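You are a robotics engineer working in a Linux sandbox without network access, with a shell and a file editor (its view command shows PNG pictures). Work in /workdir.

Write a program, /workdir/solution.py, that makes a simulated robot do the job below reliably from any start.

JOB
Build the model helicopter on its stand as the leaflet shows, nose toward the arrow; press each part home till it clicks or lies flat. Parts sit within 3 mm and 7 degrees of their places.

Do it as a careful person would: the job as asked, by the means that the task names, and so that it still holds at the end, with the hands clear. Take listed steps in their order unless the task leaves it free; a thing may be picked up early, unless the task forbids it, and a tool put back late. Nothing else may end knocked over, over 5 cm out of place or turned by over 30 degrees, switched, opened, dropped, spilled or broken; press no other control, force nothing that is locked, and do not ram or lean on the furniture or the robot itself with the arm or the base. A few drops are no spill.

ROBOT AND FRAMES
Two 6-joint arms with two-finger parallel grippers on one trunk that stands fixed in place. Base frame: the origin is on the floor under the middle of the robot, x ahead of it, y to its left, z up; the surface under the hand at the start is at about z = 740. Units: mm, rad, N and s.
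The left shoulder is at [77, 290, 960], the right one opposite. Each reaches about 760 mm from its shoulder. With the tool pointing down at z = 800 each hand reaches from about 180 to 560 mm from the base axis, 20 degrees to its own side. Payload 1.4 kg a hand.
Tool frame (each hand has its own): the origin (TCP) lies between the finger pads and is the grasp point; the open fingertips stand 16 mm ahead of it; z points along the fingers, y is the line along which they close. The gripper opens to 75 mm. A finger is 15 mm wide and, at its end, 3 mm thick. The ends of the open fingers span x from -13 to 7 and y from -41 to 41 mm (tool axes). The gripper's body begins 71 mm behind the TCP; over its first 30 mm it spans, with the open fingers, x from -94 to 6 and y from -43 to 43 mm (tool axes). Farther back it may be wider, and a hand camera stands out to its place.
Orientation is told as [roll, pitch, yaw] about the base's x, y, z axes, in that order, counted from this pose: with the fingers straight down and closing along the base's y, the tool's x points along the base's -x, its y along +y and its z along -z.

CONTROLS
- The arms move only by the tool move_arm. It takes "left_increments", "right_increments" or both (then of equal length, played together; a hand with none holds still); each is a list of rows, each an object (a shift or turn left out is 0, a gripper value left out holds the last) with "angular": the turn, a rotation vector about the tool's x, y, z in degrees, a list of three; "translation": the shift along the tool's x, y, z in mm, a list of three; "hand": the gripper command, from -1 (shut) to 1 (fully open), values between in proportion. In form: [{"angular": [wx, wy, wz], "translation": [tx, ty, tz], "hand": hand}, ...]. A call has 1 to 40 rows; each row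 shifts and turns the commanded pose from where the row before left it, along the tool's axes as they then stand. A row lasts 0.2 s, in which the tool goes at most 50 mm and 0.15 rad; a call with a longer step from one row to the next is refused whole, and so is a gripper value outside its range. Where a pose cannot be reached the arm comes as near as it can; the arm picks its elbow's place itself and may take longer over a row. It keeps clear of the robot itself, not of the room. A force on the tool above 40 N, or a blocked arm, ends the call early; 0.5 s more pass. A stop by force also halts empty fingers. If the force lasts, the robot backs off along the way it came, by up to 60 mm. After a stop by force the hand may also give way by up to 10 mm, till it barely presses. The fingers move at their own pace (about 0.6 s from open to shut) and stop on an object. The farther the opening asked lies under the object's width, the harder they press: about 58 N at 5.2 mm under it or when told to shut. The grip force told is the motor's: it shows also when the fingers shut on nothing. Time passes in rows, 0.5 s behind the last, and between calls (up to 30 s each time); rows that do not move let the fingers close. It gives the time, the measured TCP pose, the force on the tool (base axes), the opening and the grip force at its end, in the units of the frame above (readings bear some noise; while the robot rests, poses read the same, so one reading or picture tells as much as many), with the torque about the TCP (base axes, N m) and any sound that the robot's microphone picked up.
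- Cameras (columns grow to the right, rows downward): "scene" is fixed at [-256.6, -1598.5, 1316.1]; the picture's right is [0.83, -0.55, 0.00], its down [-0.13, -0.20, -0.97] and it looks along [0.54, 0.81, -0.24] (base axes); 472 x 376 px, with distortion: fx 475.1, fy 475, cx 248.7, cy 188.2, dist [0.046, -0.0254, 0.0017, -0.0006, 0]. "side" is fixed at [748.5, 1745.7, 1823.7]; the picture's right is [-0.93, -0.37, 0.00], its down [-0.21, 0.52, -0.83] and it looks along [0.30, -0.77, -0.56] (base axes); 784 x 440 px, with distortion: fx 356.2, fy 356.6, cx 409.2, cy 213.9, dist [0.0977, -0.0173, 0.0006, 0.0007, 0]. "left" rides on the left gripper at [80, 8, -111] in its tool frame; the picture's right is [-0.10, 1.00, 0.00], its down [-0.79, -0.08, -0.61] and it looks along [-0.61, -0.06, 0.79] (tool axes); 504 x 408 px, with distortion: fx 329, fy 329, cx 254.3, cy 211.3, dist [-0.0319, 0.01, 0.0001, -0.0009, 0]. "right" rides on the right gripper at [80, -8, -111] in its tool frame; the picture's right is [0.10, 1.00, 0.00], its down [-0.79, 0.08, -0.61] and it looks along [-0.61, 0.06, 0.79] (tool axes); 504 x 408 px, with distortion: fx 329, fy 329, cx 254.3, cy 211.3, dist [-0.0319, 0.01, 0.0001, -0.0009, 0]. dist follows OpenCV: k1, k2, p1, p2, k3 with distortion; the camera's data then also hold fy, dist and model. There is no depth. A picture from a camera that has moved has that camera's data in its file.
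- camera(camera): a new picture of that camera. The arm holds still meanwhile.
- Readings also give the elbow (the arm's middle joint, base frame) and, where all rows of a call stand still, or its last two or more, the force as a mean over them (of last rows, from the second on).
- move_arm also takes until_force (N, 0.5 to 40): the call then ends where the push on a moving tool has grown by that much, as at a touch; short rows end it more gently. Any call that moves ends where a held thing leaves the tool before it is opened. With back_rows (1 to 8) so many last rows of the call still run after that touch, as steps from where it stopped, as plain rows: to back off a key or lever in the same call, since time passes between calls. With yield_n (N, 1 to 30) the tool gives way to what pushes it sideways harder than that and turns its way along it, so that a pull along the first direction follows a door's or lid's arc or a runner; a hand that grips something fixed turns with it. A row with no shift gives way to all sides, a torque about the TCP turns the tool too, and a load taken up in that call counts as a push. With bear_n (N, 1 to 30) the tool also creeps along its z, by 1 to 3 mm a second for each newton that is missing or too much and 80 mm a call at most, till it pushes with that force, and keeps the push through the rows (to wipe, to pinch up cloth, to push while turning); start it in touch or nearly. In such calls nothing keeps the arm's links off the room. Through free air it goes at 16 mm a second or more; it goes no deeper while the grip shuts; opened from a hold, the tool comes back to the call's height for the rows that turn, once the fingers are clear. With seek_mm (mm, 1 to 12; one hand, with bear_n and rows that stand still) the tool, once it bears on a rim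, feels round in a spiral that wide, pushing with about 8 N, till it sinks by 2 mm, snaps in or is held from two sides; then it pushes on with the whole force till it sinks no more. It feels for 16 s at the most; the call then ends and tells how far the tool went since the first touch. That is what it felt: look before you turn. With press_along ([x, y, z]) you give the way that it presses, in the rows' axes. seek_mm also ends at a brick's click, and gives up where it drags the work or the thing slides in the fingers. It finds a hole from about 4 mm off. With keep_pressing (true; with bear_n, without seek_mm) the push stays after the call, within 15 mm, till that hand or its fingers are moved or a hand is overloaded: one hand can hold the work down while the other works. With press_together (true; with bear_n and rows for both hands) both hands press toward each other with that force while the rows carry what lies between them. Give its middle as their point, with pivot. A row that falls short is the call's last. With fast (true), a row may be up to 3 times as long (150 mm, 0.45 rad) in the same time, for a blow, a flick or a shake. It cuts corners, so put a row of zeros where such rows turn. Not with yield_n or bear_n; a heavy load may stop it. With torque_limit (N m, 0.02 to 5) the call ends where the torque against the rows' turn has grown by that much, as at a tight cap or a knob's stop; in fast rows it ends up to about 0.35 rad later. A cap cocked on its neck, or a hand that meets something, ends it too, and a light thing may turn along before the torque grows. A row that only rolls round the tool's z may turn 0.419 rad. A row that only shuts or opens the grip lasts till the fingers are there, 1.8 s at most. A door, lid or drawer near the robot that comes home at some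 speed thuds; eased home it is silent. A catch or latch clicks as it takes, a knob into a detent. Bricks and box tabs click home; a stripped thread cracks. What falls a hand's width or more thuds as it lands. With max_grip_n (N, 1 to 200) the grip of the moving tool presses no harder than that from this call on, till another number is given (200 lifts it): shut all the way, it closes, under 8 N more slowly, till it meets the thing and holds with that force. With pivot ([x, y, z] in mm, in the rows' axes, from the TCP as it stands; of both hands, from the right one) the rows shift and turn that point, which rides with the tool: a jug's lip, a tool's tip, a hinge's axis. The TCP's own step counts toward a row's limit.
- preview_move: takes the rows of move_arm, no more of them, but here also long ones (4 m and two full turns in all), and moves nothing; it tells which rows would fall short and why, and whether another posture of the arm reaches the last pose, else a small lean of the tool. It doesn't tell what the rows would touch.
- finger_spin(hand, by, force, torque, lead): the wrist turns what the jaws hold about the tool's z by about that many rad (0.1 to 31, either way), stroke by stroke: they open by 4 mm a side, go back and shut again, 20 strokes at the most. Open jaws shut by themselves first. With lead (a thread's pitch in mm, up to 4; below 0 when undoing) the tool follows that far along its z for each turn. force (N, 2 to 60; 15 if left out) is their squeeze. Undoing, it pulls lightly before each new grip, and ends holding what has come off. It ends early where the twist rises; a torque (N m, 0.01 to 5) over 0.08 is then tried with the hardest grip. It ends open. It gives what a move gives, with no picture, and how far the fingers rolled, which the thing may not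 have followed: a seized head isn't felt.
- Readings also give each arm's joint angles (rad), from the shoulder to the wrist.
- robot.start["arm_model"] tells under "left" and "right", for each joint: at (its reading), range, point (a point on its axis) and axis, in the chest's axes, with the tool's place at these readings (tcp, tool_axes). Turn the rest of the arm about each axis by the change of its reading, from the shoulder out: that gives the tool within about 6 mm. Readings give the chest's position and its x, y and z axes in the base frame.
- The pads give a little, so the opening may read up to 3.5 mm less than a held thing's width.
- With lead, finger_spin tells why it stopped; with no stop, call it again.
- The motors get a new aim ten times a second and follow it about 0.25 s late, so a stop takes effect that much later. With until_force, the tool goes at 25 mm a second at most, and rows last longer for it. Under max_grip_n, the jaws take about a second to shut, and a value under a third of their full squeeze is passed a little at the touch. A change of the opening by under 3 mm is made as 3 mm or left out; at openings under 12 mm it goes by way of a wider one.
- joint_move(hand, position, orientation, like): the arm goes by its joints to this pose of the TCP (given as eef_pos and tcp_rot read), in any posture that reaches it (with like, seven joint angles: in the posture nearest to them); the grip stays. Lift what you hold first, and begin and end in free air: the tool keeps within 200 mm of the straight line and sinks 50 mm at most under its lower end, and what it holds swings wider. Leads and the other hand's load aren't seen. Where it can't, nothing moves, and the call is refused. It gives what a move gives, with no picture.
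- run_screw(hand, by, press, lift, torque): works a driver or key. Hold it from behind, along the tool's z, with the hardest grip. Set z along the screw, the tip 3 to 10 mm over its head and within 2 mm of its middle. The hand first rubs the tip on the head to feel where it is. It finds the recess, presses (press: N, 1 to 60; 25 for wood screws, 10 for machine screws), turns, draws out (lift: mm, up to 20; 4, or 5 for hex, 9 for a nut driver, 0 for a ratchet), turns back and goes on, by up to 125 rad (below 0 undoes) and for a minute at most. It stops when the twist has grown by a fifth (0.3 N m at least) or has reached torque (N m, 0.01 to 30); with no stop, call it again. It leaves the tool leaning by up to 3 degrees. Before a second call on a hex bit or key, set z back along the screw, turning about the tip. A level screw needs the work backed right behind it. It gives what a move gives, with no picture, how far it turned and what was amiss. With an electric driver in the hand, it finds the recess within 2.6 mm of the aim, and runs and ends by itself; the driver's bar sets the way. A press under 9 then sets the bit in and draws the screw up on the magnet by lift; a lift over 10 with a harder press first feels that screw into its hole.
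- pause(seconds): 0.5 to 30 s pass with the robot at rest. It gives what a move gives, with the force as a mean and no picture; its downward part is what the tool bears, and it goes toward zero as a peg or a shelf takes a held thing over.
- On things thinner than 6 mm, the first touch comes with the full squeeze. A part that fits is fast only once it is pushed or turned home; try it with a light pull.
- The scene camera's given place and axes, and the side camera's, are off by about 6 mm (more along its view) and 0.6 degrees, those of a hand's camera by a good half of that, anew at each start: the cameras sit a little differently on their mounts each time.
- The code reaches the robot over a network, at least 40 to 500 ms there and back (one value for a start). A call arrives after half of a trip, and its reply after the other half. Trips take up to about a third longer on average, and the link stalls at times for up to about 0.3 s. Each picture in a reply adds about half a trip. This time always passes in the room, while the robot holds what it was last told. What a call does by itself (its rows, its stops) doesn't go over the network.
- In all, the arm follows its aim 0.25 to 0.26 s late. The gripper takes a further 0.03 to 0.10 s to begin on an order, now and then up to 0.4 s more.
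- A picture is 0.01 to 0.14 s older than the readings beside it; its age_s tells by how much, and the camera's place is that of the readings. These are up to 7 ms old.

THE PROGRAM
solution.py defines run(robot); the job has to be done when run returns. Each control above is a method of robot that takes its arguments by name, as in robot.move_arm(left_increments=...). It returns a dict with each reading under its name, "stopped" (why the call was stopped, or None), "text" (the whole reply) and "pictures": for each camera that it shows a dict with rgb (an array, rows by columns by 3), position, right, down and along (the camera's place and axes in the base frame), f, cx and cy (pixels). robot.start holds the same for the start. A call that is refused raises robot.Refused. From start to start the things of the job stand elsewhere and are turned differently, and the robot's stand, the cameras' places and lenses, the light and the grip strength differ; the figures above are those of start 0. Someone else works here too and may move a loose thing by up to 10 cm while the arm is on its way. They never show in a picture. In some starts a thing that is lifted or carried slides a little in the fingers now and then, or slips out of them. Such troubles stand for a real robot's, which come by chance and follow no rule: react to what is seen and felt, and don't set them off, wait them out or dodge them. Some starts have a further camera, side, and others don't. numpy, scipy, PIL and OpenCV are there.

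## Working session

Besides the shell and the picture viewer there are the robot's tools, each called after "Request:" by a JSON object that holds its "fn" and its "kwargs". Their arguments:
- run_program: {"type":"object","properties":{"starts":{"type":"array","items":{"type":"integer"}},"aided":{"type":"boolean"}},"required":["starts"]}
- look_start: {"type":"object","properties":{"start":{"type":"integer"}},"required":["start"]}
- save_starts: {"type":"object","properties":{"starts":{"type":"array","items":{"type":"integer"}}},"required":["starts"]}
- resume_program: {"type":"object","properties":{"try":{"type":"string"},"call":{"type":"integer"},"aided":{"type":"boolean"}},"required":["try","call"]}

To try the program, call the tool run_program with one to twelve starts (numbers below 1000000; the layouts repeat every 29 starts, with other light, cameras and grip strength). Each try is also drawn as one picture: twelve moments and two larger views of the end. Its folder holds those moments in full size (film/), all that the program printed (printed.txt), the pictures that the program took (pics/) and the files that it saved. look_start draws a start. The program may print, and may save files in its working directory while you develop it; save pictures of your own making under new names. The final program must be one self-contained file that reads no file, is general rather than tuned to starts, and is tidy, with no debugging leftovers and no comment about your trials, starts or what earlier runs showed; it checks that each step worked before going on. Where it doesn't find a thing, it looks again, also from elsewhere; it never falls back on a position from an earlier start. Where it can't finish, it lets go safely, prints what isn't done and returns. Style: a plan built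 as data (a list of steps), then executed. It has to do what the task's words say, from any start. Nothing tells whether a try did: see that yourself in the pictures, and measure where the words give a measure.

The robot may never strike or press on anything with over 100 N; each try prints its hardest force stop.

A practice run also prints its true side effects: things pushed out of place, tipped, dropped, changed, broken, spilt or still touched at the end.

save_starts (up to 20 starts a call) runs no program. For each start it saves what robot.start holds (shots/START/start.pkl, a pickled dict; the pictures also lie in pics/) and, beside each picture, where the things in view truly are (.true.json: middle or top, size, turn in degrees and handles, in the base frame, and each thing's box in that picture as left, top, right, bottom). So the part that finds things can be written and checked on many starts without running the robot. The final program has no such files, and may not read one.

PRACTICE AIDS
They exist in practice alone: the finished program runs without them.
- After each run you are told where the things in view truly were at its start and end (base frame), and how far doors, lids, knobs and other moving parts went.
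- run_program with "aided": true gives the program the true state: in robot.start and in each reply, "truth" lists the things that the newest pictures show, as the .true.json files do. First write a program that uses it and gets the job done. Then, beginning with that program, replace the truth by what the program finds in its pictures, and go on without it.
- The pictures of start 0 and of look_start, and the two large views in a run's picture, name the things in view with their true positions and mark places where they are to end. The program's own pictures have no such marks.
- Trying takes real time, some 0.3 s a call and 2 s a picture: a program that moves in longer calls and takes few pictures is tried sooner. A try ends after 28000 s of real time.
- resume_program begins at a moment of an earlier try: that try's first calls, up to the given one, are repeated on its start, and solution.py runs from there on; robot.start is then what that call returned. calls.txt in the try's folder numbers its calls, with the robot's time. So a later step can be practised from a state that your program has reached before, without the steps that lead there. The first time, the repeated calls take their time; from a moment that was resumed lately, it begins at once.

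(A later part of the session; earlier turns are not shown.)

```bash
cd /workdir && cat src/d_vision.py src/e_calibration.py src/f_world.py
```

```text
from c_parts import *
# ---------------------------------------------------------------- pictures

COLOURS = [None, "dark", "light", "slate", "red", "blue", "green", "gold", "brown"]


def sample(image, uv):
    uv = uv.astype(np.float32)
    return cv2.remap(image, uv[..., 0], uv[..., 1], cv2.INTER_LINEAR, borderMode=cv2.BORDER_REPLICATE)


def table_colour(images):
    """The commonest colour in the half of these pictures that the fingers leave free."""
    logs = np.log(np.vstack([image[:len(image) // 2:3, ::3].reshape(-1, 3) for image in images]) + 8.0)
    tint = logs - logs[:, 1:2]
    near = np.ones(len(logs), bool)
    for width in (0.25, 0.12, 0.06):
        near = norm(tint - np.median(tint[near], axis=0)) < width
    return np.median(tint[near], axis=0) + np.median(logs[near, 1])


class Picture:
    """A hand camera's picture, freed of distortion, with the joint angles at which it was taken."""

    def __init__(self, data, side, opening, table, held=None):
        K = np.array([[data["f"], 0, data["cx"]], [0, data.get("fy", data["f"]), data["cy"]], [0, 0, 1]])
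        self.f, self.c, self.size = np.diag(K)[:2], K[:2, 2], np.array(data["rgb"].shape[1::-1])
        maps = cv2.initUndistortRectifyMap(K, np.array(data.get("dist", [0] * 5), float), None, K,
                                           tuple(self.size), cv2.CV_32FC1)
        rgb = cv2.remap(data["rgb"].astype(np.float32), *maps, cv2.INTER_CUBIC, borderMode=cv2.BORDER_REPLICATE)
        self.rgb = cv2.GaussianBlur(np.clip(rgb, 0, 255), (0, 0), 0.6)
        axes = Rotation.from_matrix(np.array([data["right"], data["down"], data["along"]]).T).as_matrix()
        self.q = backward(side, pose(axes, data["position"]) @ inv(CAMERA_MOUNT[side]))[0]
        self.side, self.opening, self.table, self.held, self.maps = side, opening, table, held, None
        self.layers = [self.rgb]

    def shared_with(self, other):
        """This picture with only the edges that the other one has too: those of what rides with the hand."""
        shared = copy(self)
        shared.layers = [self.rgb, other.rgb]
        return shared

    def project(self, points):
        return points[..., :2] / np.maximum(points[..., 2:], 1.0) * self.f + self.c

    def rays(self, uv):
        return np.c_[(np.asarray(uv, float) - self.c) / self.f, np.ones(len(uv))]

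    def inside(self, uv, border=3):
        return ((uv > border) & (uv < self.size - 1 - border)).all(-1)

    def colour_maps(self):
        """For each of COLOURS, how well each pixel fits it; the first is the bare table."""
        if self.maps is None:
            logs = np.log(self.rgb + 8) - self.table
            a, b, light = logs[..., 0] - logs[..., 1], logs[..., 2] - logs[..., 1], logs.mean(-1)
            cool, plain = 0.87 * b - 0.5 * a, ramp(np.abs(0.87 * a + 0.5 * b), 0.18, 0.1)
            self.maps = np.array([
                ramp(np.hypot(a, b / 1.4), 0.09, 0.045) * ramp(light, -0.95, -0.6),
                ramp(light, -0.4, -0.65) * plain * ramp(cool, 0.55, 0.42),
                ramp(light, -0.7, -0.35) * plain * ramp(cool, 0.04, 0.12) * ramp(cool, 0.42, 0.34),
                ramp(light, -1.0, -0.7) * plain * ramp(cool, 0.28, 0.35) * ramp(cool, 0.62, 0.52),
                ramp(a, 0.12, 0.3) * ramp(b, -0.15, -0.03),
                ramp(cool, 0.42, 0.55),
                ramp(a, -0.08, -0.2) * ramp(b, 0.1, 0.0),
                ramp(b, -0.1, -0.28) * ramp(a, -0.25, -0.15),
                ramp(a, 0.04, 0.09) * ramp(a, 0.33, 0.25) * ramp(b, 0.04, -0.02) * ramp(b, -0.4, -0.28)], np.float32)
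        return self.maps

    def covered(self, shapes, margin):
        """The pixels behind these (shape, pose in the camera's frame) pairs."""
        mask = np.zeros(self.size[::-1], np.uint8)
        for shape, T in shapes:
            for corners, _ in shape.pieces:
                points = move(T, corners)
                if points[:, 2].min() > 5:
                    cv2.fillConvexPoly(mask, cv2.convexHull(self.project(points).round().astype(np.int32)), 1)
        return cv2.dilate(mask, np.ones((2 * margin + 1,) * 2, np.uint8)) > 0


def visible_edges(picture, shape, T, others=(), outline_only=False):
    """The edge samples of a shape at pose T (camera frame) that the picture should show."""
    k = shape.exposed(inv(T)[:3, 3], outline_only)
    X = move(T, shape.point[k])
    keep = (X[:, 2] > 30) & picture.inside(picture.project(X))
    for other, place, grow in others:
        keep &= other.hit(inv(place)[:3, 3], X @ place[:3, :3], grow)[0] > 0.999
    return k[keep]


def edge_profiles(picture, shape, T, k, reach):
    """Contrast across each edge sample, how a twist of the shape moves the sample, and its weight."""
    X = move(T, shape.point[k])
    uv = picture.project(X)
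    along = picture.project(X + shape.tangent[k] @ T[:3, :3].T) - uv
    t = unit(along)
    n = t[:, ::-1] * [1, -1]
    steps = np.arange(-reach - 1, reach + 1.01, 0.5)
    places = uv[:, None] + steps[:, None] * n[:, None]
    shades = np.array([sum(sample(rgb, places + a * t[:, None]) for a in (-1, 0, 1)) / 3 for rgb in picture.layers])
    slopes = norm(shades[:, :, 2:] - shades[:, :, :-2])
    slope, contrast = slopes.min(0), (slopes / ((shades[:, :, 2:] + shades[:, :, :-2]).mean(3) / 2 + 25)).min(0)
    a = n * picture.f / X[:, 2:]
    g = np.c_[a, -(a * X[:, :2]).sum(1) / X[:, 2]] @ T[:3, :3]
    weight = np.minimum(norm(along) * shape.length[k] / 3, 1)
    return steps[1:-1], slope, contrast, np.c_[np.cross(shape.point[k], g), g], weight


def nearest_edges(steps, slope, contrast, reach):
    """Offset and strength of the likeliest edge in each profile."""
    peak = (slope[:, 1:-1] >= slope[:, 2:]) & (slope[:, 1:-1] > slope[:, :-2])
    strength = peak * contrast[:, 1:-1]
    j = (strength / (strength + 0.15) * np.exp(-(steps[1:-1] / reach) ** 2)).argmax(1)
    i = np.arange(len(j))
    a, b, c = slope[i, j], slope[i, j + 1], slope[i, j + 2]
    offset = steps[j + 1] + np.clip(0.25 * (a - c) / np.minimum(a - 2 * b + c, -1e-6), -0.5, 0.5)
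    return offset, strength[i, j] ** 2 / (strength[i, j] ** 2 + 0.08 ** 2)


class Tracing:
    """A shape's edges just where one picture shows them, so that another picture tells how far it has moved."""

    def __init__(self, picture, shape, T, others):
        k = visible_edges(picture, shape, T, others)
        self.point, self.tangent, self.length = shape.point[k], shape.tangent[k], shape.length[k]
        if len(k):
            steps, slope, contrast, J, _ = edge_profiles(picture, shape, T, k, 3)
            offset, strength = nearest_edges(steps, slope, contrast, 3)
            self.point += J[:, 3:] * (offset / norm(J[:, 3:]) ** 2)[:, None]
            self.length *= strength

    def exposed(self, eye, outline_only):
        return np.flatnonzero(self.length)


def fuse(A, cov_a, B, cov_b):
    """The pose and covariance from two independent estimates."""
    gain = cov_a @ np.linalg.inv(cov_a + cov_b)
    return A @ twist(gain @ untwist(inv(A) @ B)), cov_a - gain @ cov_a


class Fit:
    """The pose (camera frame) at which a shape's edges lie best on a picture's, near a guess with a covariance."""

    def __init__(self, picture, shape, guess, cov, others=(), outline_only=False):
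        self.T, self.cov, self.quality, self.seen = guess, cov, 0.0, 0.0
        self.guess = guess  # DEV
        prior = np.linalg.inv(cov)
        for reach in (None, 3.0, 2.0, 1.5, 1.5):
            if reach != 1.5:
                k = visible_edges(picture, shape, self.T, others, outline_only)
            if len(k) < 8:
                return
            if reach is None:
                self.T = guess @ twist(self.search(picture, shape, k[::1 + len(k) // 500], cov))
                continue
            steps, slope, contrast, J, weight = edge_profiles(picture, shape, self.T, k, reach)
            offset, strength = nearest_edges(steps, slope, contrast, reach)
            away, step = untwist(inv(guess) @ self.T), np.zeros(6)
            for _ in range(3):
                w = weight * strength / (1 + ((offset - J @ step) / (0.35 * reach)) ** 2)
                info, pull = J.T @ (J * w[:, None]), J.T @ (w * offset)
                step = np.linalg.solve(info + prior, pull - prior @ away)
            self.T = self.T @ twist(step)
        self.seen = weight.sum()
        self.quality = (weight * strength * (np.abs(offset - J @ step) < 1)).sum() / self.seen
        self.settle(shape.point[k], info, pull - info @ step, guess)

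    def settle(self, points, info, pull, guess):
        """Weighs the fit against the guess; an outline that is slightly too wide makes a thing seem nearer."""
        X, eye = move(self.T, points), inv(self.T)[:3, 3] - points.mean(0)
        size = norm(unit(X) - unit(X.mean(0))).mean() * norm(eye)
        depth = np.r_[0, 0, 0, eye] * (0.003 + 0.0005 * norm(eye) / size)
        self.own_cov = np.linalg.inv(info + np.linalg.inv(spread(20, 50)))
        self.own = self.T @ twist(self.own_cov @ pull)
        self.own_cov = self.own_cov + np.outer(depth, depth) + spread(6 / size, 0.08)
        self.T, self.cov = fuse(guess, self.cov, self.own, self.own_cov)

    def search(self, picture, shape, k, cov):
        """Tries twists drawn from the covariance, ever closer round the best of them."""
        J = edge_profiles(picture, shape, self.T, k, 0)[3]
        reach = np.clip(np.ceil(3 * np.percentile(np.sqrt(((J @ cov) * J).sum(1)), 90)), 2, 40)
        steps, _, contrast, J, weight = edge_profiles(picture, shape, self.T, k, reach)
        strength = contrast / (contrast + 0.12)
        strength -= ndimage.uniform_filter1d(strength, 17, axis=1)
        root, dice, best = np.linalg.cholesky(cov), np.random.default_rng(0), np.zeros((1, 6))
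        for width, keep in ((1.0, 24), (0.4, 12), (0.16, 6), (0.07, 1)):
            blurred = ndimage.gaussian_filter1d(strength, max(0.3 * width * reach, 0.5), axis=1)
            tries = np.vstack([best, np.repeat(best, 900 // len(best), 0) + width * dice.normal(size=(900 // len(best) * len(best), 6))])
            index = np.clip(np.round(2 * (tries @ root.T @ J.T - steps[0])), 0, len(steps) - 1).astype(int)
            score = blurred[np.arange(len(k)), index] @ weight
            best = tries[np.argsort(0.004 * abs(score.max()) * (tries ** 2).sum(1) - score)[:keep]]
        return root @ best[0]


class Finder:
    """Finds things that lie on the table in one picture, by their colours."""

    def __init__(self, picture, camera, hidden):
        self.picture, self.camera, self.view = picture, camera, inv(camera)
        self.scale = picture.f[0] / (1.15 * (camera[2, 3] - TABLE))
        self.maps = picture.colour_maps() * ~hidden
        self.known = np.pad(~hidden[2:-2, 2:-2], 2)
        wide = np.ones((2 * int(round(2.5 * self.scale)) + 1,) * 2, np.uint8)
        self.rough = np.array([self.maps[0]] + [cv2.dilate(m, wide) for m in self.maps[1:]])

    def scores(self, shape, rest, turn, spots, maps):
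        """How well the shape, resting so and turned so, fits the picture at each of these spots."""
        T = placed(*spots.mean(0), turn, rest)
        points, colours = shape.looks(move(inv(T), self.camera[:3, 3]) - shape.middle)
        X = move(self.view @ placed(0, 0, turn, rest), points) + (spots @ self.view[:3, :2].T)[:, None]
        u, v = np.moveaxis(np.clip(self.picture.project(X) + 0.5, 0, self.picture.size - 1).astype(int), -1, 0)
        layer = np.array([COLOURS.index(c) for c in colours])
        match, known, own = maps[layer, v, u], self.known[v, u], layer > 0
        inner, outer = ((match * known)[:, k].sum(1) / (known[:, k].sum(1) + 1e-6) for k in (own, ~own))
        return inner * np.sqrt(outer) * ramp(known.mean(1), 0.3, 0.75) * (0.8 + 0.2 * known.mean(1))

    def shown(self, shape, T):
        """The share of a shape at pose T that the picture shows."""
        X = move(self.view @ T, shape.probes)
        u, v = np.clip(self.picture.project(X) + 0.5, 0, self.picture.size - 1).astype(int).T
        share = (self.known[v, u] & (X[:, 2] > 30)).mean()
        return share * ramp(share, 0.3, 0.8)

    def agreement(self, shape, T):
        around = np.array(list(product((0, -1.5, 1.5), repeat=2)))
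        return self.scores(shape, shift(-T[0, 3], -T[1, 3], 0) @ T, 0, T[:2, 3] + around, self.maps).max()

    def polish(self, shape, rest, x, y, turn):
        around = np.array([[i, j] for i in (0, -1, 1) for j in (0, -1, 1)])
        for step in (3.0, 2.0, 2.0, 1.0, 1.0):
            turns = turn + np.array([0, -1, 1]) * min(1.5 * step / shape.radius, 0.2)
            centre = np.array([x, y]) + move(placed(0, 0, turn, rest), shape.middle)[:2]
            spots = [centre - move(placed(0, 0, t, rest), shape.middle)[:2] + step * around for t in turns]
            scores = np.array([self.scores(shape, rest, t, s, self.maps) for t, s in zip(turns, spots)])
            i, j = np.unravel_index(scores.argmax(), scores.shape)
            (x, y), turn = spots[i][j], turns[i]
        return scores.max(), placed(x, y, turn, rest)

    def find(self, shape, rests, near=None, within=np.inf):
        """The likeliest (score, pose) pairs; the search starts from the colour of the shape's first solid."""
        key = self.maps[COLOURS.index(shape.pieces[0][1])] > 0.4
        size = int(self.scale * (60 + shape.radius))
        key &= cv2.blur(self.maps[0], (size, size)) > 0.12 * cv2.blur(self.known.astype(np.float32), (size, size))
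        v, u = np.nonzero(key)
        cell = max(2, int(4 * self.scale))
        first = np.unique(v // cell * 1000 + u // cell, return_index=True)[1]
        rays = self.picture.rays(np.c_[u[first], v[first]]) @ self.camera[:3, :3].T
        rays, found = rays[rays[:, 2] < -0.3], []
        for rest, period in rests:
            anchor = move(rest, shape.solids[0][1])
            seeds = self.camera[:2, 3] + rays[:, :2] * (anchor[2] - self.camera[2, 3]) / rays[:, 2:]
            seeds = seeds[(seeds[:, 0] > 120) & (seeds[:, 0] < 850)]
            if near is not None:
                seeds = seeds[norm(seeds - near[:2]) < within + shape.radius]
            patch = np.unique(np.round(seeds / 150), axis=0, return_inverse=True)[1].ravel()
            for group in (seeds[patch == i] for i in range(patch.max(initial=-1) + 1)):
                turns = np.arange(0, max(period, 0.01), min(7 / shape.radius, 0.4))
                spots = [group - (rz(t) @ anchor)[:2] for t in turns]
                scores = np.array([self.scores(shape, rest, t, s, self.rough) for t, s in zip(turns, spots)])
                for _ in range(3):
                    i, j = np.unravel_index(scores.argmax(), scores.shape)
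                    if scores[i, j] > 0.4:
                        found.append((scores[i, j], rest, *spots[i][j], turns[i]))
                    scores[np.ix_(np.cos(turns - turns[i]) > 0.5, norm(group - group[j]) < 15)] = 0
        found.sort(key=lambda f: -f[0])
        return sorted((self.polish(shape, *f[1:]) for f in found[:10]), key=lambda f: -f[0])
from d_vision import *
# ---------------------------------------------------------------- where the hands truly are

# The errors of an arm: six joint offsets, six sags under its weight, twists of its foot and of its camera.
USUAL_ERRORS = np.r_[np.zeros(6), 0, 0.5, 0.3, 0.85, -0.55, np.zeros(13)] * DEG
ERROR_DOUBT = np.r_[np.full(6, 1.8 * DEG), np.full(6, 0.25 * DEG), np.full(3, 0.5 * DEG), 1.5, 1.5, 3,
                    np.full(3, 0.35 * DEG), 2.5, 2.5, 4.5]
PICTURE_DOUBT = spread(0.12, 0.45)


class Landmark:
    """A thing at rest on the table, for as long as it stays where it is."""

    def __init__(self, T):
        self.T, self.column = T, None

    def freedom(self):
        """Its own twists for a turn about the vertical and for shifts along x and y."""
        R = self.T[:3, :3]
        return np.array([np.r_[R[2], 0, 0, 0], np.r_[0, 0, 0, R[0]], np.r_[0, 0, 0, R[1]]]).T


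class Calibration:
    """The errors of both arms and their cameras, solved together with the landmarks' places."""

    def __init__(self):
        self.errors = dict.fromkeys(SIDE, USUAL_ERRORS)
        self.columns = {side: 24 * i + np.arange(24) for i, side in enumerate(SIDE)}
        self.cov, self.landmarks, self.sightings = np.diag(np.tile(ERROR_DOUBT, 2) ** 2), [], []

    def mount(self, side):
        return CAMERA_MOUNT[side] @ twist(self.errors[side][18:])

    def foot(self, side):
        return shift(*shoulder(side)) @ twist(self.errors[side][12:18]) @ shift(*-shoulder(side))

    def slack(self, side, q):
        return self.errors[side][:6] + self.errors[side][6:12] * weight_on_joints(q)

    def tool(self, side, q):
        return self.foot(side) @ forward(side, q + self.slack(side, q))

    def camera(self, picture):
        return self.tool(picture.side, picture.q) @ self.mount(picture.side)

    def reading(self, side, T):
        """The joint readings at which the tool truly has the pose T, and how far they are inside the limits."""
        q, room = backward(side, inv(self.foot(side)) @ T)
        q = q - self.slack(side, q - self.slack(side, q))
        return q, np.minimum(room, np.minimum(q - JOINT_LOW, JOINT_HIGH - q).min(-1))

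    def predict(self, side, q, landmark):
        """The pose in the camera's frame of a landmark (None: the fingers), and its derivatives."""
        J, k = np.zeros((6, len(self.cov))), self.columns[side]
        seen = inv(self.mount(side))
        if landmark:
            T, points, axes = chain(side, q + self.slack(side, q))
            local = inv(self.foot(side)) @ landmark.T
            seen, back = seen @ inv(T) @ local, -adjoint(inv(local))
            joints = back @ np.c_[axes, np.cross(points, axes)].T
            J[:, k[:18]] = np.c_[joints, joints * weight_on_joints(q), back @ adjoint(shift(*shoulder(side)))]
            if landmark.column:
                J[:, landmark.column:landmark.column + 3] = landmark.freedom()
        J[:, k[18:]] = -adjoint(inv(seen))
        return seen, J

    def expect(self, picture, landmark):
        """The pose that this picture should show, with its covariance."""
        seen, J = self.predict(picture.side, picture.q, landmark)
        return seen, J @ self.cov @ J.T + carry(inv(seen), PICTURE_DOUBT) * (1 if landmark else 0.1)

    def add(self, picture, landmark, fit):
        if landmark and not landmark.column:
            landmark.column = len(self.cov)
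            self.landmarks.append(landmark)
            self.cov = np.pad(self.cov, (0, 3))
            self.cov[-3:, -3:] = np.diag([0.1, 5, 5]) ** 2
        cov = fit.own_cov + carry(inv(fit.own), PICTURE_DOUBT) * bool(landmark)
        self.sightings.append((picture.side, picture.q, landmark, inv(fit.own), cov))

    def solve(self, rounds=2):
        """Gauss-Newton steps in which sightings that disagree count less."""
        prior = np.r_[np.tile(ERROR_DOUBT, 2) ** -2, np.tile([1, 1e-4, 1e-4], len(self.landmarks))]
        for _ in range(rounds):
            H, g = np.diag(prior), np.zeros(len(prior))
            g[:48] = prior[:48] * np.concatenate([self.errors[side] - USUAL_ERRORS for side in SIDE])
            for side, q, landmark, back, cov in self.sightings:
                seen, J = self.predict(side, q, landmark)
                miss = untwist(back @ seen)
                discord = miss @ np.linalg.solve(cov + J @ self.cov @ J.T, miss)
                trust = np.linalg.solve(cov, J).T * (discord < 300) / (1 + discord / 15)
                H += trust @ J
                g += trust @ miss
            self.cov = np.linalg.inv(H)
            step = -self.cov @ g
            self.errors = {side: self.errors[side] + step[k] for side, k in self.columns.items()}
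            for mark in self.landmarks:
                mark.T = mark.T @ twist(mark.freedom() @ step[mark.column:mark.column + 3])
from e_calibration import *
# ---------------------------------------------------------------- what is on the table

CELL = 5.0
GRID = np.stack(np.meshgrid(np.arange(100, 950, CELL), np.arange(-800, 800, CELL), indexing="ij"), -1)


def on_grid(field, points):
    cells = np.clip(np.round((points[..., :2] - GRID[0, 0]) / CELL).astype(int), 0, np.array(field.shape) - 1)
    return field[cells[..., 0], cells[..., 1]]


class Thing(Landmark):
    """A thing at rest; sunk: how deep it sits in or on another; later: the cost of fetching it when its turn comes."""

    def __init__(self, kind, T, sunk=0.0):
        super().__init__(T)
        self.kind, self.sunk, self.later = kind, sunk, None


class Fitted:
    """A part of the model, which goes where the stand goes."""

    def __init__(self, step, stand):
        self.kind, self.place, self.stand = step.kind, place_on_stand(step), stand

    @property
    def T(self):
        return self.stand.T @ self.place


class World:
    """The things in view, the model as far as it is built, and the ground that other things take up."""

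    def __init__(self):
        self.cal, self.things, self.stand, self.fitted = Calibration(), [], None, []
        self.room, self.safe_height = np.full(GRID.shape[:2], 100.0), TABLE + 140
        self.clicks, self.mishaps, self.illusions = 0, [], []

    def model(self):
        return [self.stand] + self.fitted

    def set_stand(self, stand):
        self.things = [stand] + self.fitted + [thing for thing in self.things if thing not in self.model() + [stand]]
        self.stand, stand.kind = stand, STAND
        for part in self.fitted:
            part.stand = stand

    def seat(self, step):
        return self.stand.T @ place_on_stand(step)

    def loose(self, kind):
        return [thing for thing in self.things if thing.kind is kind and thing not in self.fitted]

    def steps_before(self, step):
        return PLAN[len(self.fitted):PLAN.index(step)]

    def build(self, step):
        self.fitted.append(Fitted(step, self.stand))
        self.things.append(self.fitted[-1])

    def after(self, steps, spare=None, keep=False):
        """The world as it will be after these steps, or (keep) with their parts also where they lie now."""
        later = copy(self)
        later.things, later.fitted = list(self.things), list(self.fitted)
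        for step in steps:
            for used in [thing for thing in later.loose(step.kind) if thing is not spare and not keep][:1]:
                later.things.remove(used)
            later.build(step)
        return later

    def gap(self, shape, T, limit, ignore=None):
        """The gap between a shape at pose T and the things, up to a limit."""
        for thing in self.things:
            if thing is not ignore and limit > 0:
                limit = thing.kind.shape.gap(shape, inv(thing.T) @ T, limit)
        return limit

    def crowding(self, points):
        """The cost of sets of points for being near the robot's own body, or over ground that is not bare table."""
        inside = np.maximum(0, 12 - on_grid(self.room, points).min(-1))
        body = np.maximum(0, np.minimum(150 - points[..., 0], 1010 - points[..., 2]).max(-1))
        return (inside / 22) ** 2 + (body / 12) ** 2

    def strain(self, side, *tools):
        """The cost of tool poses for bringing the arm near its limits or the room, the worst of the sets given."""
        room = self.cal.reading(side, np.array(tools))[1].min(0)
        return np.where(room > 0.02, 2 * ramp(room, 0.3, 0) ** 2, np.inf) + self.crowding(wrist_corners(side, tools[0]))

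    def free_rests(self, kind, lies, ignore):
        """Poses at which a part could be put down with room round it: some for each rest and turn."""
        taken = self.room <= 0
        for thing in self.things:
            if thing is not ignore:
                cells = np.round((move(thing.T, thing.kind.shape.probes)[:, :2] - GRID[0, 0]) / CELL).astype(np.int32)
                taken |= cv2.fillConvexPoly(np.zeros(taken.shape, np.uint8), cv2.convexHull(cells[:, ::-1].copy()), 1) > 0
        free = ndimage.distance_transform_edt(~taken & (GRID[..., 0] > 200)) * CELL
        spots, rests = GRID[30:85:4, 70:251:4].reshape(-1, 2), []
        for rest, period in lies:
            for turn in np.arange(0, max(period, 0.01), 30 * DEG):
                outline = move(placed(0, 0, turn, rest), kind.shape.probes[::7])[:, :2]
                around = on_grid(free, spots[:, None] + outline).min(1)
                for y in (-260, 0, 260):
                    score = np.minimum(around, 60) - norm((spots - (380, y)) * (1, 1.5)) / 7 - 1000 * (around < 18)
                    if score.max() > -100:
                        rests.append(placed(*spots[score.argmax()], turn, rest))
        return rests
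```

```bash
cd /workdir && cat src/g_planner.py src/h_sight.py
```

```text
from f_world import *
# ---------------------------------------------------------------- planning

MOVE_COST = 4.0
TAKE_MARGIN, LEAVE_MARGIN = 11, 7
HOVER = 30.0
HULL = np.vstack([corners for corners, _ in both_fingers(FINGER + [FINGER_BASE], 0.01)] + HOUSING)
HULL_SLIDE = np.sign(HULL[:, 1]) * (HULL[:, 2] > -73) * (np.abs(HULL[:, 1]) < 40) / 2
HULL_ROOM = 1.5 + 5 * ramp(HULL[:, 2], 0, -60)


def hull_points(tools, openings):
    """The gripper's corners in the base frame, for any number of poses and openings."""
    points = HULL + np.multiply.outer(np.multiply.outer(openings, HULL_SLIDE), (0, 1, 0))
    return points @ np.swapaxes(tools[..., :3, :3], -1, -2) + tools[..., None, :3, 3]


def tightness(gap):
    return 0.25 * (5 - gap) ** 2 if gap > 1.2 else np.inf


class Station:
    """A pose at which a part is taken or left, with what each hand, grip and turn of the part costs there."""

    def __init__(self, planner, world, T, rise=HOVER, seat=False, skews=(0,)):
        self.planner, self.world, self.T, self.rise, self.seat, self.checked = planner, world, T, rise, seat, set()
        grips, parts = planner.grips, T @ planner.kind.turns
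        down, tilt = (np.einsum("sj,gj->gs", parts[:, 2, :3], grips[:, :3, axis]) for axis in (2, 1))
        g, turn = np.nonzero((down < -0.15) & (np.abs(tilt) * planner.widths[:, None] < 8) & (planner.fits | (not seat))[:, None])
        g, turn, skew = np.tile(g, len(skews)), np.tile(turn, len(skews)), np.repeat(skews, len(g))
        tools = parts[turn] @ grips[g]
        middles = tools[:, :3, 3] + 8 * tools[:, :3, 2]
        tools[:, :3, :3] = Rotation.from_rotvec(np.outer(skew, UP)).as_matrix() @ tools[:, :3, :3]
        tools[:, :3, 3] = middles - 8 * tools[:, :3, 2]
        openings = (planner.widths[g] + 16 * np.abs(np.sin(skew))) / np.cos(skew) + (LEAVE_MARGIN if seat else TAKE_MARGIN)
        points = hull_points(tools, openings)
        low = (points[..., 2] - TABLE - HULL_ROOM).min(1)
        keep = np.flatnonzero(low > -7 * (g == len(planner.kind.grips)))
        self.grip, self.turn, self.skew, self.tools, self.openings = (a[keep] for a in (g, turn, skew, tools, openings.clip(0, 75)))
        lean, tilt = np.arccos(-self.tools[:, 2, 2].clip(-1, 1)), np.arcsin(self.tools[:, 2, 1])
        cost = (lean / (0.65 if seat else 1.0)) ** 2 + (tilt * planner.widths[self.grip] / 5) ** 2
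        cost += seat * 6 * ramp(-self.tools[:, 2, 0], 0.26, 0.67)
        cost += (self.skew / 0.3) ** 2 + 1.5 * (self.skew != 0) + 2.2 * ramp(low[keep], 2, -7) + world.crowding(points[keep])
        self.cost = np.array([cost + world.strain(side, self.tools, lifted(self.tools, rise), backed(self.tools, rise)) for side in SIDE])
        self.gather()

    def gather(self):
        self.best = np.full((len(SIDE), len(self.planner.grips)), np.inf)
        for best, cost in zip(self.best, self.cost):
            np.minimum.at(best, self.grip, cost)

    def overhang(self, shape, tool):
        """The cost of passing close by the model on the way down to a tool pose."""
        gap = 14
        for height, part in product(range(0, 181, 30), self.world.fitted[2:]):
            gap = part.kind.shape.gap(shape, inv(part.T) @ lifted(tool, height), gap) if gap > 0 else 0
        return 12 * ramp(gap, 14, 0) ** 2

    def confirm(self, k):
        """Adds the cost of near misses to a choice; tells whether that had been done before."""
        if k in self.checked:
            return True
        planner, tool, g = self.planner, self.tools[k], self.grip[k]
        shape = gripper(round(self.openings[k]))
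        if planner.grip_is_free(g):
            gap = planner.kind.shape.gap(shape, inv(self.T @ planner.kind.turns[self.turn[k]]) @ tool, 3.5) + 1.5
            gap = max(gap, 2 * (g == len(planner.kind.grips)))
            for height in np.arange(0, self.rise + 1, 10):
                gap = self.world.gap(shape, backed(tool, height), gap, planner.part)
            self.cost[:, k] += tightness(gap) + (0 if self.seat else self.overhang(shape, tool))
        else:
            self.cost[:, self.grip == g] = np.inf
        self.checked.add(k)
        self.gather()
        return False


class Pick:
    """One hand's cheapest use of a grip at a station."""

    def __init__(self, station, hand, grip):
        planner, k = station.planner, np.where(station.grip == grip, station.cost[hand], np.inf).argmin()
        self.station, self.index, self.side = station, k, list(SIDE)[hand]
        self.tool, self.opening, self.skew = station.tools[k], station.openings[k], station.skew[k]
        self.part = station.T @ planner.kind.turns[station.turn[k]]
        self.grip, self.width, self.fits = planner.grips[grip], planner.widths[grip], planner.fits[grip]


class Swing:
    """A pull with shut fingers on the blade of a rotor that lies too far off, which turns it toward the robot."""

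    def __init__(self, world, part, end, angle):
        hub, along = part.T[:3, 3] * (1, 1, 0), end * part.T[:3, 0]
        behind = np.cross(UP, along)
        behind *= np.sign(behind[0])
        turn = -angle * np.sign(np.cross(along, behind)[2])
        self.after = shift(*hub) @ pose(rz(turn)) @ shift(*-hub) @ part.T
        facing = np.arctan2(behind[1], behind[0])
        tools, pulls = [], []
        for radius, aside, lean, roll in product((75, 100, 120), (-25, 0, 25), range(15, 46, 5), (-105, -80, -40, 0, 40, 80, 105)):
            R = rz(facing + aside * DEG) @ ry(-lean * DEG) @ rz(roll * DEG) @ FINGERS_DOWN
            tip = hub + radius * along + (17 + lean / 5) * behind
            tools.append(pose(R, tip - 16 * R[:, 2] + UP * (TABLE + 3 + 5.6 * abs(R[2, 0]) + 2.8 * abs(R[2, 1]))))
            pulls.append(hub + rz(turn) @ (radius * along + 12 * behind) - tip)
        tools = np.array(tools)
        ends = tools + np.pad(np.array(pulls)[..., None], ((0, 0), (0, 1), (3, 0)))
        points = hull_points(tools, 0.0)
        base = MOVE_COST + np.arccos(-tools[:, 2, 2]) ** 2 * 3 + world.crowding(points)
        base += np.where((points[..., 2] - TABLE > HULL_ROOM).all(1), 0, np.inf)
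        base += 3 * sum(world.gap(part.kind.shape, shift(*hub) @ pose(rz(a)) @ shift(*-hub) @ part.T, 2, part) < 2
                        for a in np.linspace(0, turn, 9)[1:])
        costs = np.array([base + world.strain(side, tools, lifted(tools, HOVER), ends) for side in SIDE])
        self.cost = np.inf
        for hand, k in zip(*np.unravel_index(costs.argsort(axis=None), costs.shape)):
            if costs[hand, k] >= self.cost:
                break
            gap = part.kind.shape.gap(gripper(0), inv(part.T) @ tools[k], 5)
            for share in np.linspace(0, 1, 10):
                gap = world.gap(gripper(0), tools[k] + share * (ends[k] - tools[k]), gap, part)
            if costs[hand, k] + tightness(gap) < self.cost:
                self.cost, self.side, self.tool, self.end = costs[hand, k] + tightness(gap), list(SIDE)[hand], tools[k], ends[k]


class Planner:
    """Finds the cheapest way of a part to its seat: straight there, or by way of one or two rests on the table.

    If other steps come first, the part has to be put down where it can be taken again after them.
    """

    def __init__(self, world, step, part=None, held=None):
        self.world, self.kind, self.part, self.held = world, step.kind, part, held
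        self.first, self.free = world.steps_before(step), {}
        grips = self.kind.grips + ([(held.grip, held.width, 0, held.fits)] if held else [])
        self.grips, self.widths, self.costs, self.fits = (np.array(column) for column in zip(*grips))
        for kind, grip in world.mishaps:
            if kind is self.kind:
                unlike = norm((self.grips - grip)[:, :3, :3].reshape(-1, 9)) + norm((self.grips - grip)[:, :3, 3]) / 20
                self.costs += 1.5 * ramp(unlike, 0.6, 0.1)
        later = world.after(self.first, part)
        self.goal = Station(self, later, later.seat(step), step.entry + 10, seat=True)
        self.rests, self.lies = [], 0

    def grip_is_free(self, g):
        if g not in self.free:
            shut = gripper(round(self.widths[g]) + 2)
            self.free[g] = g == len(self.kind.grips) or self.kind.shape.gap(shut, self.grips[g], 1) > 0
        return self.free[g]

    def cheapest(self, start):
        """The cost and the picks, taking and leaving in turn, that are cheapest by what is known so far."""
        first = start.best if start else np.full_like(self.goal.best, np.inf)
        if self.held:
            first[list(SIDE).index(self.held.side), -1] = 0
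        onward, layers = [self.goal.best + self.costs + MOVE_COST], []
        table = np.array([station.best for station in self.rests])
        for _ in range(2 if self.rests else 0):
            layers.append(table + (table + onward[-1]).min((1, 2), keepdims=True))
            onward.append(layers[-1].min(0) + self.costs + MOVE_COST)
        totals = first + np.array(onward)
        totals[0] += np.inf if self.first else 0
        level, hand, grip = np.unravel_index(totals.argmin(), totals.shape)
        if np.isinf(totals.min()):
            return np.inf, []
        picks = [Pick(start, hand, grip)] if start else []
        for i in reversed(range(level)):
            station = self.rests[layers[i][:, hand, grip].argmin()]
            picks.append(Pick(station, hand, grip))
            hand, grip = np.unravel_index((station.best + onward[i]).argmin(), station.best.shape)
            picks.append(Pick(station, hand, grip))
        return totals.min(), picks + [Pick(self.goal, hand, grip)]

    def search(self, T=None):
        start = None
        if self.part:
            squares_up = self.kind.shape.radius < 69 and (self.kind.folds < ROUND or T[2, 2] < 0.9)
            start = Station(self, self.world, T, skews=np.array([0, -18, 18, -33, 33] if squares_up else [0]) * DEG)
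            if np.isinf(start.best.min()):
                return np.inf, []
        while True:
            cost, picks = self.cheapest(start)
            if all([pick.station.confirm(pick.index) for pick in picks]):
                lies = self.kind.any_rests if np.isinf(cost) and self.lies else self.kind.rests
                if cost < 2 * MOVE_COST + 1 or len(lies) <= self.lies:
                    return cost, picks
                crowded = self.world.after(self.first, self.part, keep=True)
                self.rests += [Station(self, crowded, rest) for rest in crowded.free_rests(self.kind, lies[self.lies:], self.part)]
                self.lies = len(lies)

    def solve(self):
        """The least cost and its moves: picks, after a swing if that helps."""
        cost, moves = self.search(self.part and self.part.T)
        if self.part and self.kind.shape.radius > 70 and self.kind.folds == 2 and cost > 3.5 * MOVE_COST:
            for end, angle in product((-1, 1), (45 * DEG, 65 * DEG, 85 * DEG)):
                swing = Swing(self.world, self.part, end, angle)
                if swing.cost + MOVE_COST < cost:
                    onward, picks = self.search(swing.after)
                    if swing.cost + onward < cost:
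                        cost, moves = swing.cost + onward, [swing] + picks
        return cost, moves
from g_planner import *
# ---------------------------------------------------------------- seeing the things

GOOD_FIT = 0.4


@cache
def hand_outline(opening):
    housing = box(-100, 8, -48 - opening / 2, 48 + opening / 2, -80, -44)
    return Shape(both_fingers(FINGER, opening) + [(housing, "dark")], 99)


def on_table(thing, turn, travel):
    """Covariance for a thing that may have turned and slid on the table."""
    return thing.freedom() @ np.diag([turn * DEG, travel, travel]) ** 2 @ thing.freedom().T


def better(narrow, wide, lead):
    """Of two fits, the one from the wider search only if it is clearly better."""
    return wide if wide.quality > narrow.quality + lead else narrow


def fit_turned(picture, kind, T, cov, screens, span):
    """The best fit; for a part that spins, of guesses that are turned by up to so many degrees."""
    if kind not in SPINNING:
        return Fit(picture, kind.shape, T, cov, screens)
    fits = {turn: Fit(picture, kind.shape, T @ pose(rz(turn * DEG)), cov + spread([0, 0, 2.5], 0), screens)
            for turn in range(-span, span + 1, 6)}
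    most = max(fit.seen for fit in fits.values()) + 1
    return fits[max(fits, key=lambda turn: fits[turn].quality * (fits[turn].seen / most) ** 0.3 - 0.03 * abs(turn) / span)]


class Held:
    """A step's part in a hand; grip is the tool's pose in the part's frame, doubt the covariance of the part's pose."""

    def __init__(self, step, pick, grip, doubt, width):
        self.step, self.kind, self.side, self.fits = step, step.kind, pick.side, pick.fits
        self.origin, self.planned = pick.part, pick.grip
        self.grip, self.taken, self.doubt, self.width = grip, grip, doubt, width
        self.tries, self.stand_checked = 0, False


class Sight:
    """Finds and measures the world's things in pictures."""

    def __init__(self, world):
        self.world, self.cal = world, world.cal

    def hand(self, picture):
        return hand_outline(round(picture.opening)), inv(self.cal.mount(picture.side))

    def screens(self, picture, shape, T, ignore):
        """What may stand between the camera and a shape at pose T: the hand, its load and other things."""
        view, middle = inv(self.cal.camera(picture)), move(T, shape.middle)
        found = [(*self.hand(picture), 0.7)]
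        others = [(thing.kind.shape, view @ thing.T) for thing in self.world.things if thing not in ignore]
        if picture.held and picture.held not in ignore:
            others.append((picture.held.kind.shape, found[0][1] @ inv(picture.held.grip)))
        for other, place in others:
            there = move(place, other.middle)
            if norm(unit(there) - unit(middle)) < other.radius / norm(there) + shape.radius / norm(middle) + 0.05:
                found.append((other, place, 0.0))
        return found

    def hidden(self, picture):
        """The pixels that the hand and the known things take up."""
        T, view = inv(self.cal.mount(picture.side)), inv(self.cal.camera(picture))
        load = [(picture.held.kind.shape, T @ inv(picture.held.grip))] if picture.held else []
        mask = picture.covered([(fingers(round(picture.opening)), T)] + load, 3)
        mask |= picture.covered([(thing.kind.shape, view @ thing.T) for thing in self.world.things], 3)
        mask[int(picture.project(move(T, [5, 0, -46]))[1]):] = True
        return mask

    def learn_mount(self, picture):
        """Places the camera on its hand by the outline of the empty fingers."""
        T, cov = self.cal.expect(picture, None)
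        housing = Shape(hand_outline(round(picture.opening)).pieces[-1:], 99)
        fit = Fit(picture, fingers(round(picture.opening, 1)), T, cov, [(housing, T, 0)], outline_only=True)
        if fit.quality > 0.5:
            self.cal.add(picture, None, fit)
            self.cal.solve()

    def fit(self, picture, thing, doubt):
        T, cov = self.cal.expect(picture, thing)
        return Fit(picture, thing.kind.shape, T, cov + doubt, self.screens(picture, thing.kind.shape, T, [thing]))

    def measure(self, picture, thing):
        """Refines a resting thing's place and the calibration; gives the fit if the thing is where it was thought."""
        fit = self.fit(picture, thing, 0 if thing.column else on_table(thing, 3, 2))
        record("measure", picture, thing.kind, fit)  # DEV
        if fit.quality > GOOD_FIT and fit.seen > 12:
            self.cal.add(picture, thing, fit)
            self.cal.solve()
            return fit

    def locate(self, picture, thing):
        """Where this picture shows a resting thing, for the hand that took it; None if it is not near its place."""
        wide = self.fit(picture, thing, spread(1, 2) + on_table(thing, 4, 3))
        fit = self.measure(picture, thing)
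        if wide.quality > max(0.5, fit.quality + 0.15 if fit else 0) and wide.seen > 12:
            log("wide", fit and fit.quality, wide.quality)  # DEV
            record("wide", picture, thing.kind, wide)  # DEV
            fit = wide
        return fit and self.cal.camera(picture) @ fit.T

    def measure_grip(self, picture, step, part, pick):
        """How a part that still rests in its place sits between the shut fingers, or None if it does not."""
        if abs(picture.opening - pick.width + 1) > 3.5 + 25 * abs(pick.skew):
            return None
        mount, resting, shape = self.cal.mount(pick.side), Landmark(pick.part), part.kind.shape
        T, cov = self.cal.expect(picture, resting)
        in_jaws = carry(pick.grip, spread([1.5, 4, 1.5], [2.5, 0.4, 2.5])) + on_table(resting, 20 * abs(pick.skew), 0)
        cov += on_table(resting, 1.5 + 200 * abs(pick.skew), 1.5) + spread(40 * abs(pick.tool[2, 1]) / pick.width, 0.3)
        T, cov = fuse(inv(pick.grip @ mount), in_jaws, T, cov)
        screens = self.screens(picture, shape, T, [part])
        fits = Fit(picture, shape, T, cov, screens), fit_turned(picture, part.kind, T, cov + on_table(resting, 3, 2.5), screens, 18)
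        fit = better(*fits, 0.1)
        record("grip", picture, part.kind, fit)  # DEV
        log("grip", untwist(inv(pick.grip) @ inv(mount @ fit.T)) / ([DEG] * 3 + [1] * 3), "q", fit.quality, int(fit.seen), [round(f.quality, 2) for f in fits])  # DEV
        return Held(step, pick, inv(mount @ fit.T), fit.cov, picture.opening)

    def follow_grip(self, picture, held):
        """Brings a held part's place in the hand up to date; the turn of a small one can hardly be seen."""
        shape, mount = held.kind.shape, self.cal.mount(held.side)
        T = inv(held.taken @ mount)
        screens = self.screens(picture, shape, T, [held])
        creep = spread([0.3, 0.7, 0.3], [0.3, 0.1, 0.3])
        slip = spread([1.5, 6, 3] if shape.radius > 25 else 2, [3, 0.3, 3])
        firm = Fit(picture, shape, T, held.doubt + carry(held.grip, creep) + spread([0, 0, held.kind in SPINNING], 0), screens)
        slid = fit_turned(picture, held.kind, T, held.doubt + carry(held.grip, slip), screens, 12)
        log("   held q", firm.quality, slid.quality, int(firm.seen), untwist(inv(held.taken) @ inv(mount @ slid.T)) / ([DEG] * 3 + [1] * 3))  # DEV
        record("before", picture, None, held.kind.name, held.taken, held.doubt, held.grip, mount, screens and None)  # DEV
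        fit = better(firm, slid, 0.08)
        record("held", picture, held.kind, fit)  # DEV
        held.grip = inv(mount @ fit.T)
        if fit is slid:
            held.taken, held.doubt = held.grip, slid.cov
            log("slid")  # DEV

    def fit_model(self, picture):
        """The fit of the stand with what is on it; follows the stand if it has slid a little."""
        stand, shape = self.world.stand, model_after(len(self.world.fitted)).shape
        T, cov = self.cal.expect(picture, stand)
        screens = self.screens(picture, shape, T, [part for part in self.world.model() if part.kind not in SPINNING])
        fit = Fit(picture, shape, T, cov + on_table(stand, 1.5, 2.5), screens)
        record("model", picture, model_after(len(self.world.fitted)), fit)  # DEV
        log("   model", untwist(inv(T) @ fit.T) / ([DEG] * 3 + [1] * 3), "q", fit.quality, int(fit.seen))  # DEV
        slide = stand.freedom().T @ untwist(inv(T) @ fit.T)
        if fit.quality > GOOD_FIT and (abs(slide[0]) > 1.5 * DEG or norm(slide[1:]) > 3):
            log("stand moved")  # DEV
            self.world.set_stand(Thing(STAND, stand.T @ twist(stand.freedom() @ slide)))
            self.cal.add(picture, self.world.stand, fit)
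            self.cal.solve()
        return fit

    def fit_part(self, picture, model, part, play, span=6):
        """The fit of one part of the model, starting from that of the whole."""
        place = inv(self.world.stand.T) @ part.T
        T, cov = model.T @ place, carry(inv(place), model.cov) + play
        fit = fit_turned(picture, part.kind, T, cov, self.screens(picture, part.kind.shape, T, [part]), span)
        record("locate", picture, part.kind, fit)  # DEV
        log("   locate", part.kind.name, untwist(inv(T) @ fit.T) / ([DEG] * 3 + [1] * 3), "q", fit.quality, int(fit.seen))  # DEV
        return fit

    def seat(self, picture, model, step):
        """Where this picture shows a step's seat, for the hand that took it."""
        host = next(part for part in self.world.model() if part.kind is step.host)
        return self.cal.camera(picture) @ self.fit_part(picture, model, host, spread([0.4, 0.4, 1], [0.7, 0.7, 0.5])).T @ step.seat

    def misplacement(self, picture, part):
        """How far the picture shows a fitted part off its place, as a twist; None if it does not show it there."""
        model = self.fit_model(picture)
        for span in (6, 90) if part.kind in SPINNING else (6,):
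            fit = self.fit_part(picture, model, part, spread([2, 2, 3], [2, 2, 3]), span)
            offset = part.kind.offset(model.T @ part.place, fit.T)
            log("RESULT", part.kind.name, offset / ([DEG] * 3 + [1] * 3), "q %.2f %.2f" % (model.quality, fit.quality))  # DEV
            if fit.quality > 0.55 and fit.seen > 12 and norm(offset[3:5]) < 5:
                return offset

    def judge(self, kind, T, finders):
        """A guess refined in the pictures that show it best, and how well all pictures bear it out."""
        thing, qualities = Thing(kind, T), []
        views = sorted(((finder.shown(kind.shape, T) / norm(finder.camera[:3, 3] - T[:3, 3]), i)
                        for i, finder in enumerate(finders)), reverse=True)
        finders = [finders[i] for share, i in views if share > 0.55 * views[0][0]]
        for finder, doubt in zip(finders, (on_table(thing, 400 / kind.shape.radius, 3), on_table(thing, 2, 1))):
            fit = self.fit(finder.picture, thing, doubt)
            seen = untwist(inv(thing.T) @ finder.camera @ fit.T)
            thing.T = thing.T @ twist(thing.freedom() @ thing.freedom().T @ seen)
            qualities.append(fit.quality)
        if not finders:
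            return 0.0, thing, []
        colour = np.mean([finder.agreement(kind.shape, thing.T) for finder in finders])
        record("judge", finders[0].picture, kind, thing.T[:3, 3], colour, qualities)  # DEV
        refuted = sum(other.kind is kind and kind.alike(other.T, thing.T) for other in self.world.illusions)
        return colour * np.mean(qualities) * (1 - 0.1 / len(finders)) * 0.7 ** refuted, thing, [finder.picture for finder in finders]

    def find(self, kinds, pictures, near=None, within=np.inf, tumbled=False):
        """Looks for one more thing of one of these kinds, and adds it to the world if it is there."""
        finders = [Finder(picture, self.cal.camera(picture), self.hidden(picture)) for picture in pictures]
        searches = [(kind, kind.rests, 1.0) for kind in kinds]
        searches += [(kind, kind.any_rests[len(kind.rests):], 0.85) for kind in kinds if tumbled]
        judged = []
        for kind, rests, odds in searches:
            guesses = [guess for finder in finders for guess in finder.find(kind.shape, rests, near, within)]
            guesses.sort(key=lambda guess: -guess[0])
            distinct = []
            for score, T in guesses:
                if score > max(0.3, guesses[0][0] - 0.3) and not any(kind.alike(T, other) for other in distinct):
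                    distinct.append(T)
            judged += [(odds * score, *rest) for score, *rest in (self.judge(kind, T, finders) for T in distinct[:7])]
        score, thing, views = max(judged, key=lambda j: j[0], default=(0, None, None))
        log("find", thing and thing.kind.name, " ".join("%.2f" % j[0] for j in judged), thing and thing.T[:3, 3])  # DEV
        if score < 0.25:
            return None
        for picture in views[:2]:
            self.measure(picture, thing)
        if thing.kind is BLOCK_WITH_SHAFT:
            self.world.things.append(Thing(BLOCK, thing.T))
            thing = Thing(SHAFT, thing.T @ IN_BLOCK, sunk=24)
        self.world.things.append(thing)
        return thing

    def find_model(self, pictures):
        """Looks for the stand with all that is on it; tells whether it is there."""
        world, things = self.world, self.world.things
        world.things = [thing for thing in things if thing not in world.model()]
        found = self.find([model_after(len(world.fitted))], pictures)
        world.things = things
        if found:
            world.set_stand(found)
        return bool(found)

    def map_ground(self, pictures, smallest):
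        """Marks patches of ground over some size that no picture shows as bare table or as one of the known things."""
        bare = GRID[..., 0] < 230
        cells = np.dstack([GRID, np.full(GRID.shape[:2], TABLE)])
        for picture in pictures:
            view = inv(self.cal.camera(picture))
            known = picture.covered([(thing.kind.shape, view @ thing.T) for thing in self.world.things], 4)
            free = np.maximum(picture.colour_maps()[0], known) * (known | ~self.hidden(picture))
            seen = move(view, cells)
            uv = picture.project(seen)
            bare |= (sample(cv2.medianBlur(free.astype(np.float32), 5), uv) > 0.4) & picture.inside(uv) & (seen[..., 2] > 0)
        for size, operation in ((5, cv2.MORPH_OPEN), (round(smallest / CELL), cv2.MORPH_CLOSE)):
            bare = cv2.morphologyEx(bare.astype(np.uint8), operation, np.ones((size, size), np.uint8)) > 0
        self.world.room = CELL * (ndimage.distance_transform_edt(bare) - ndimage.distance_transform_edt(~bare))
```

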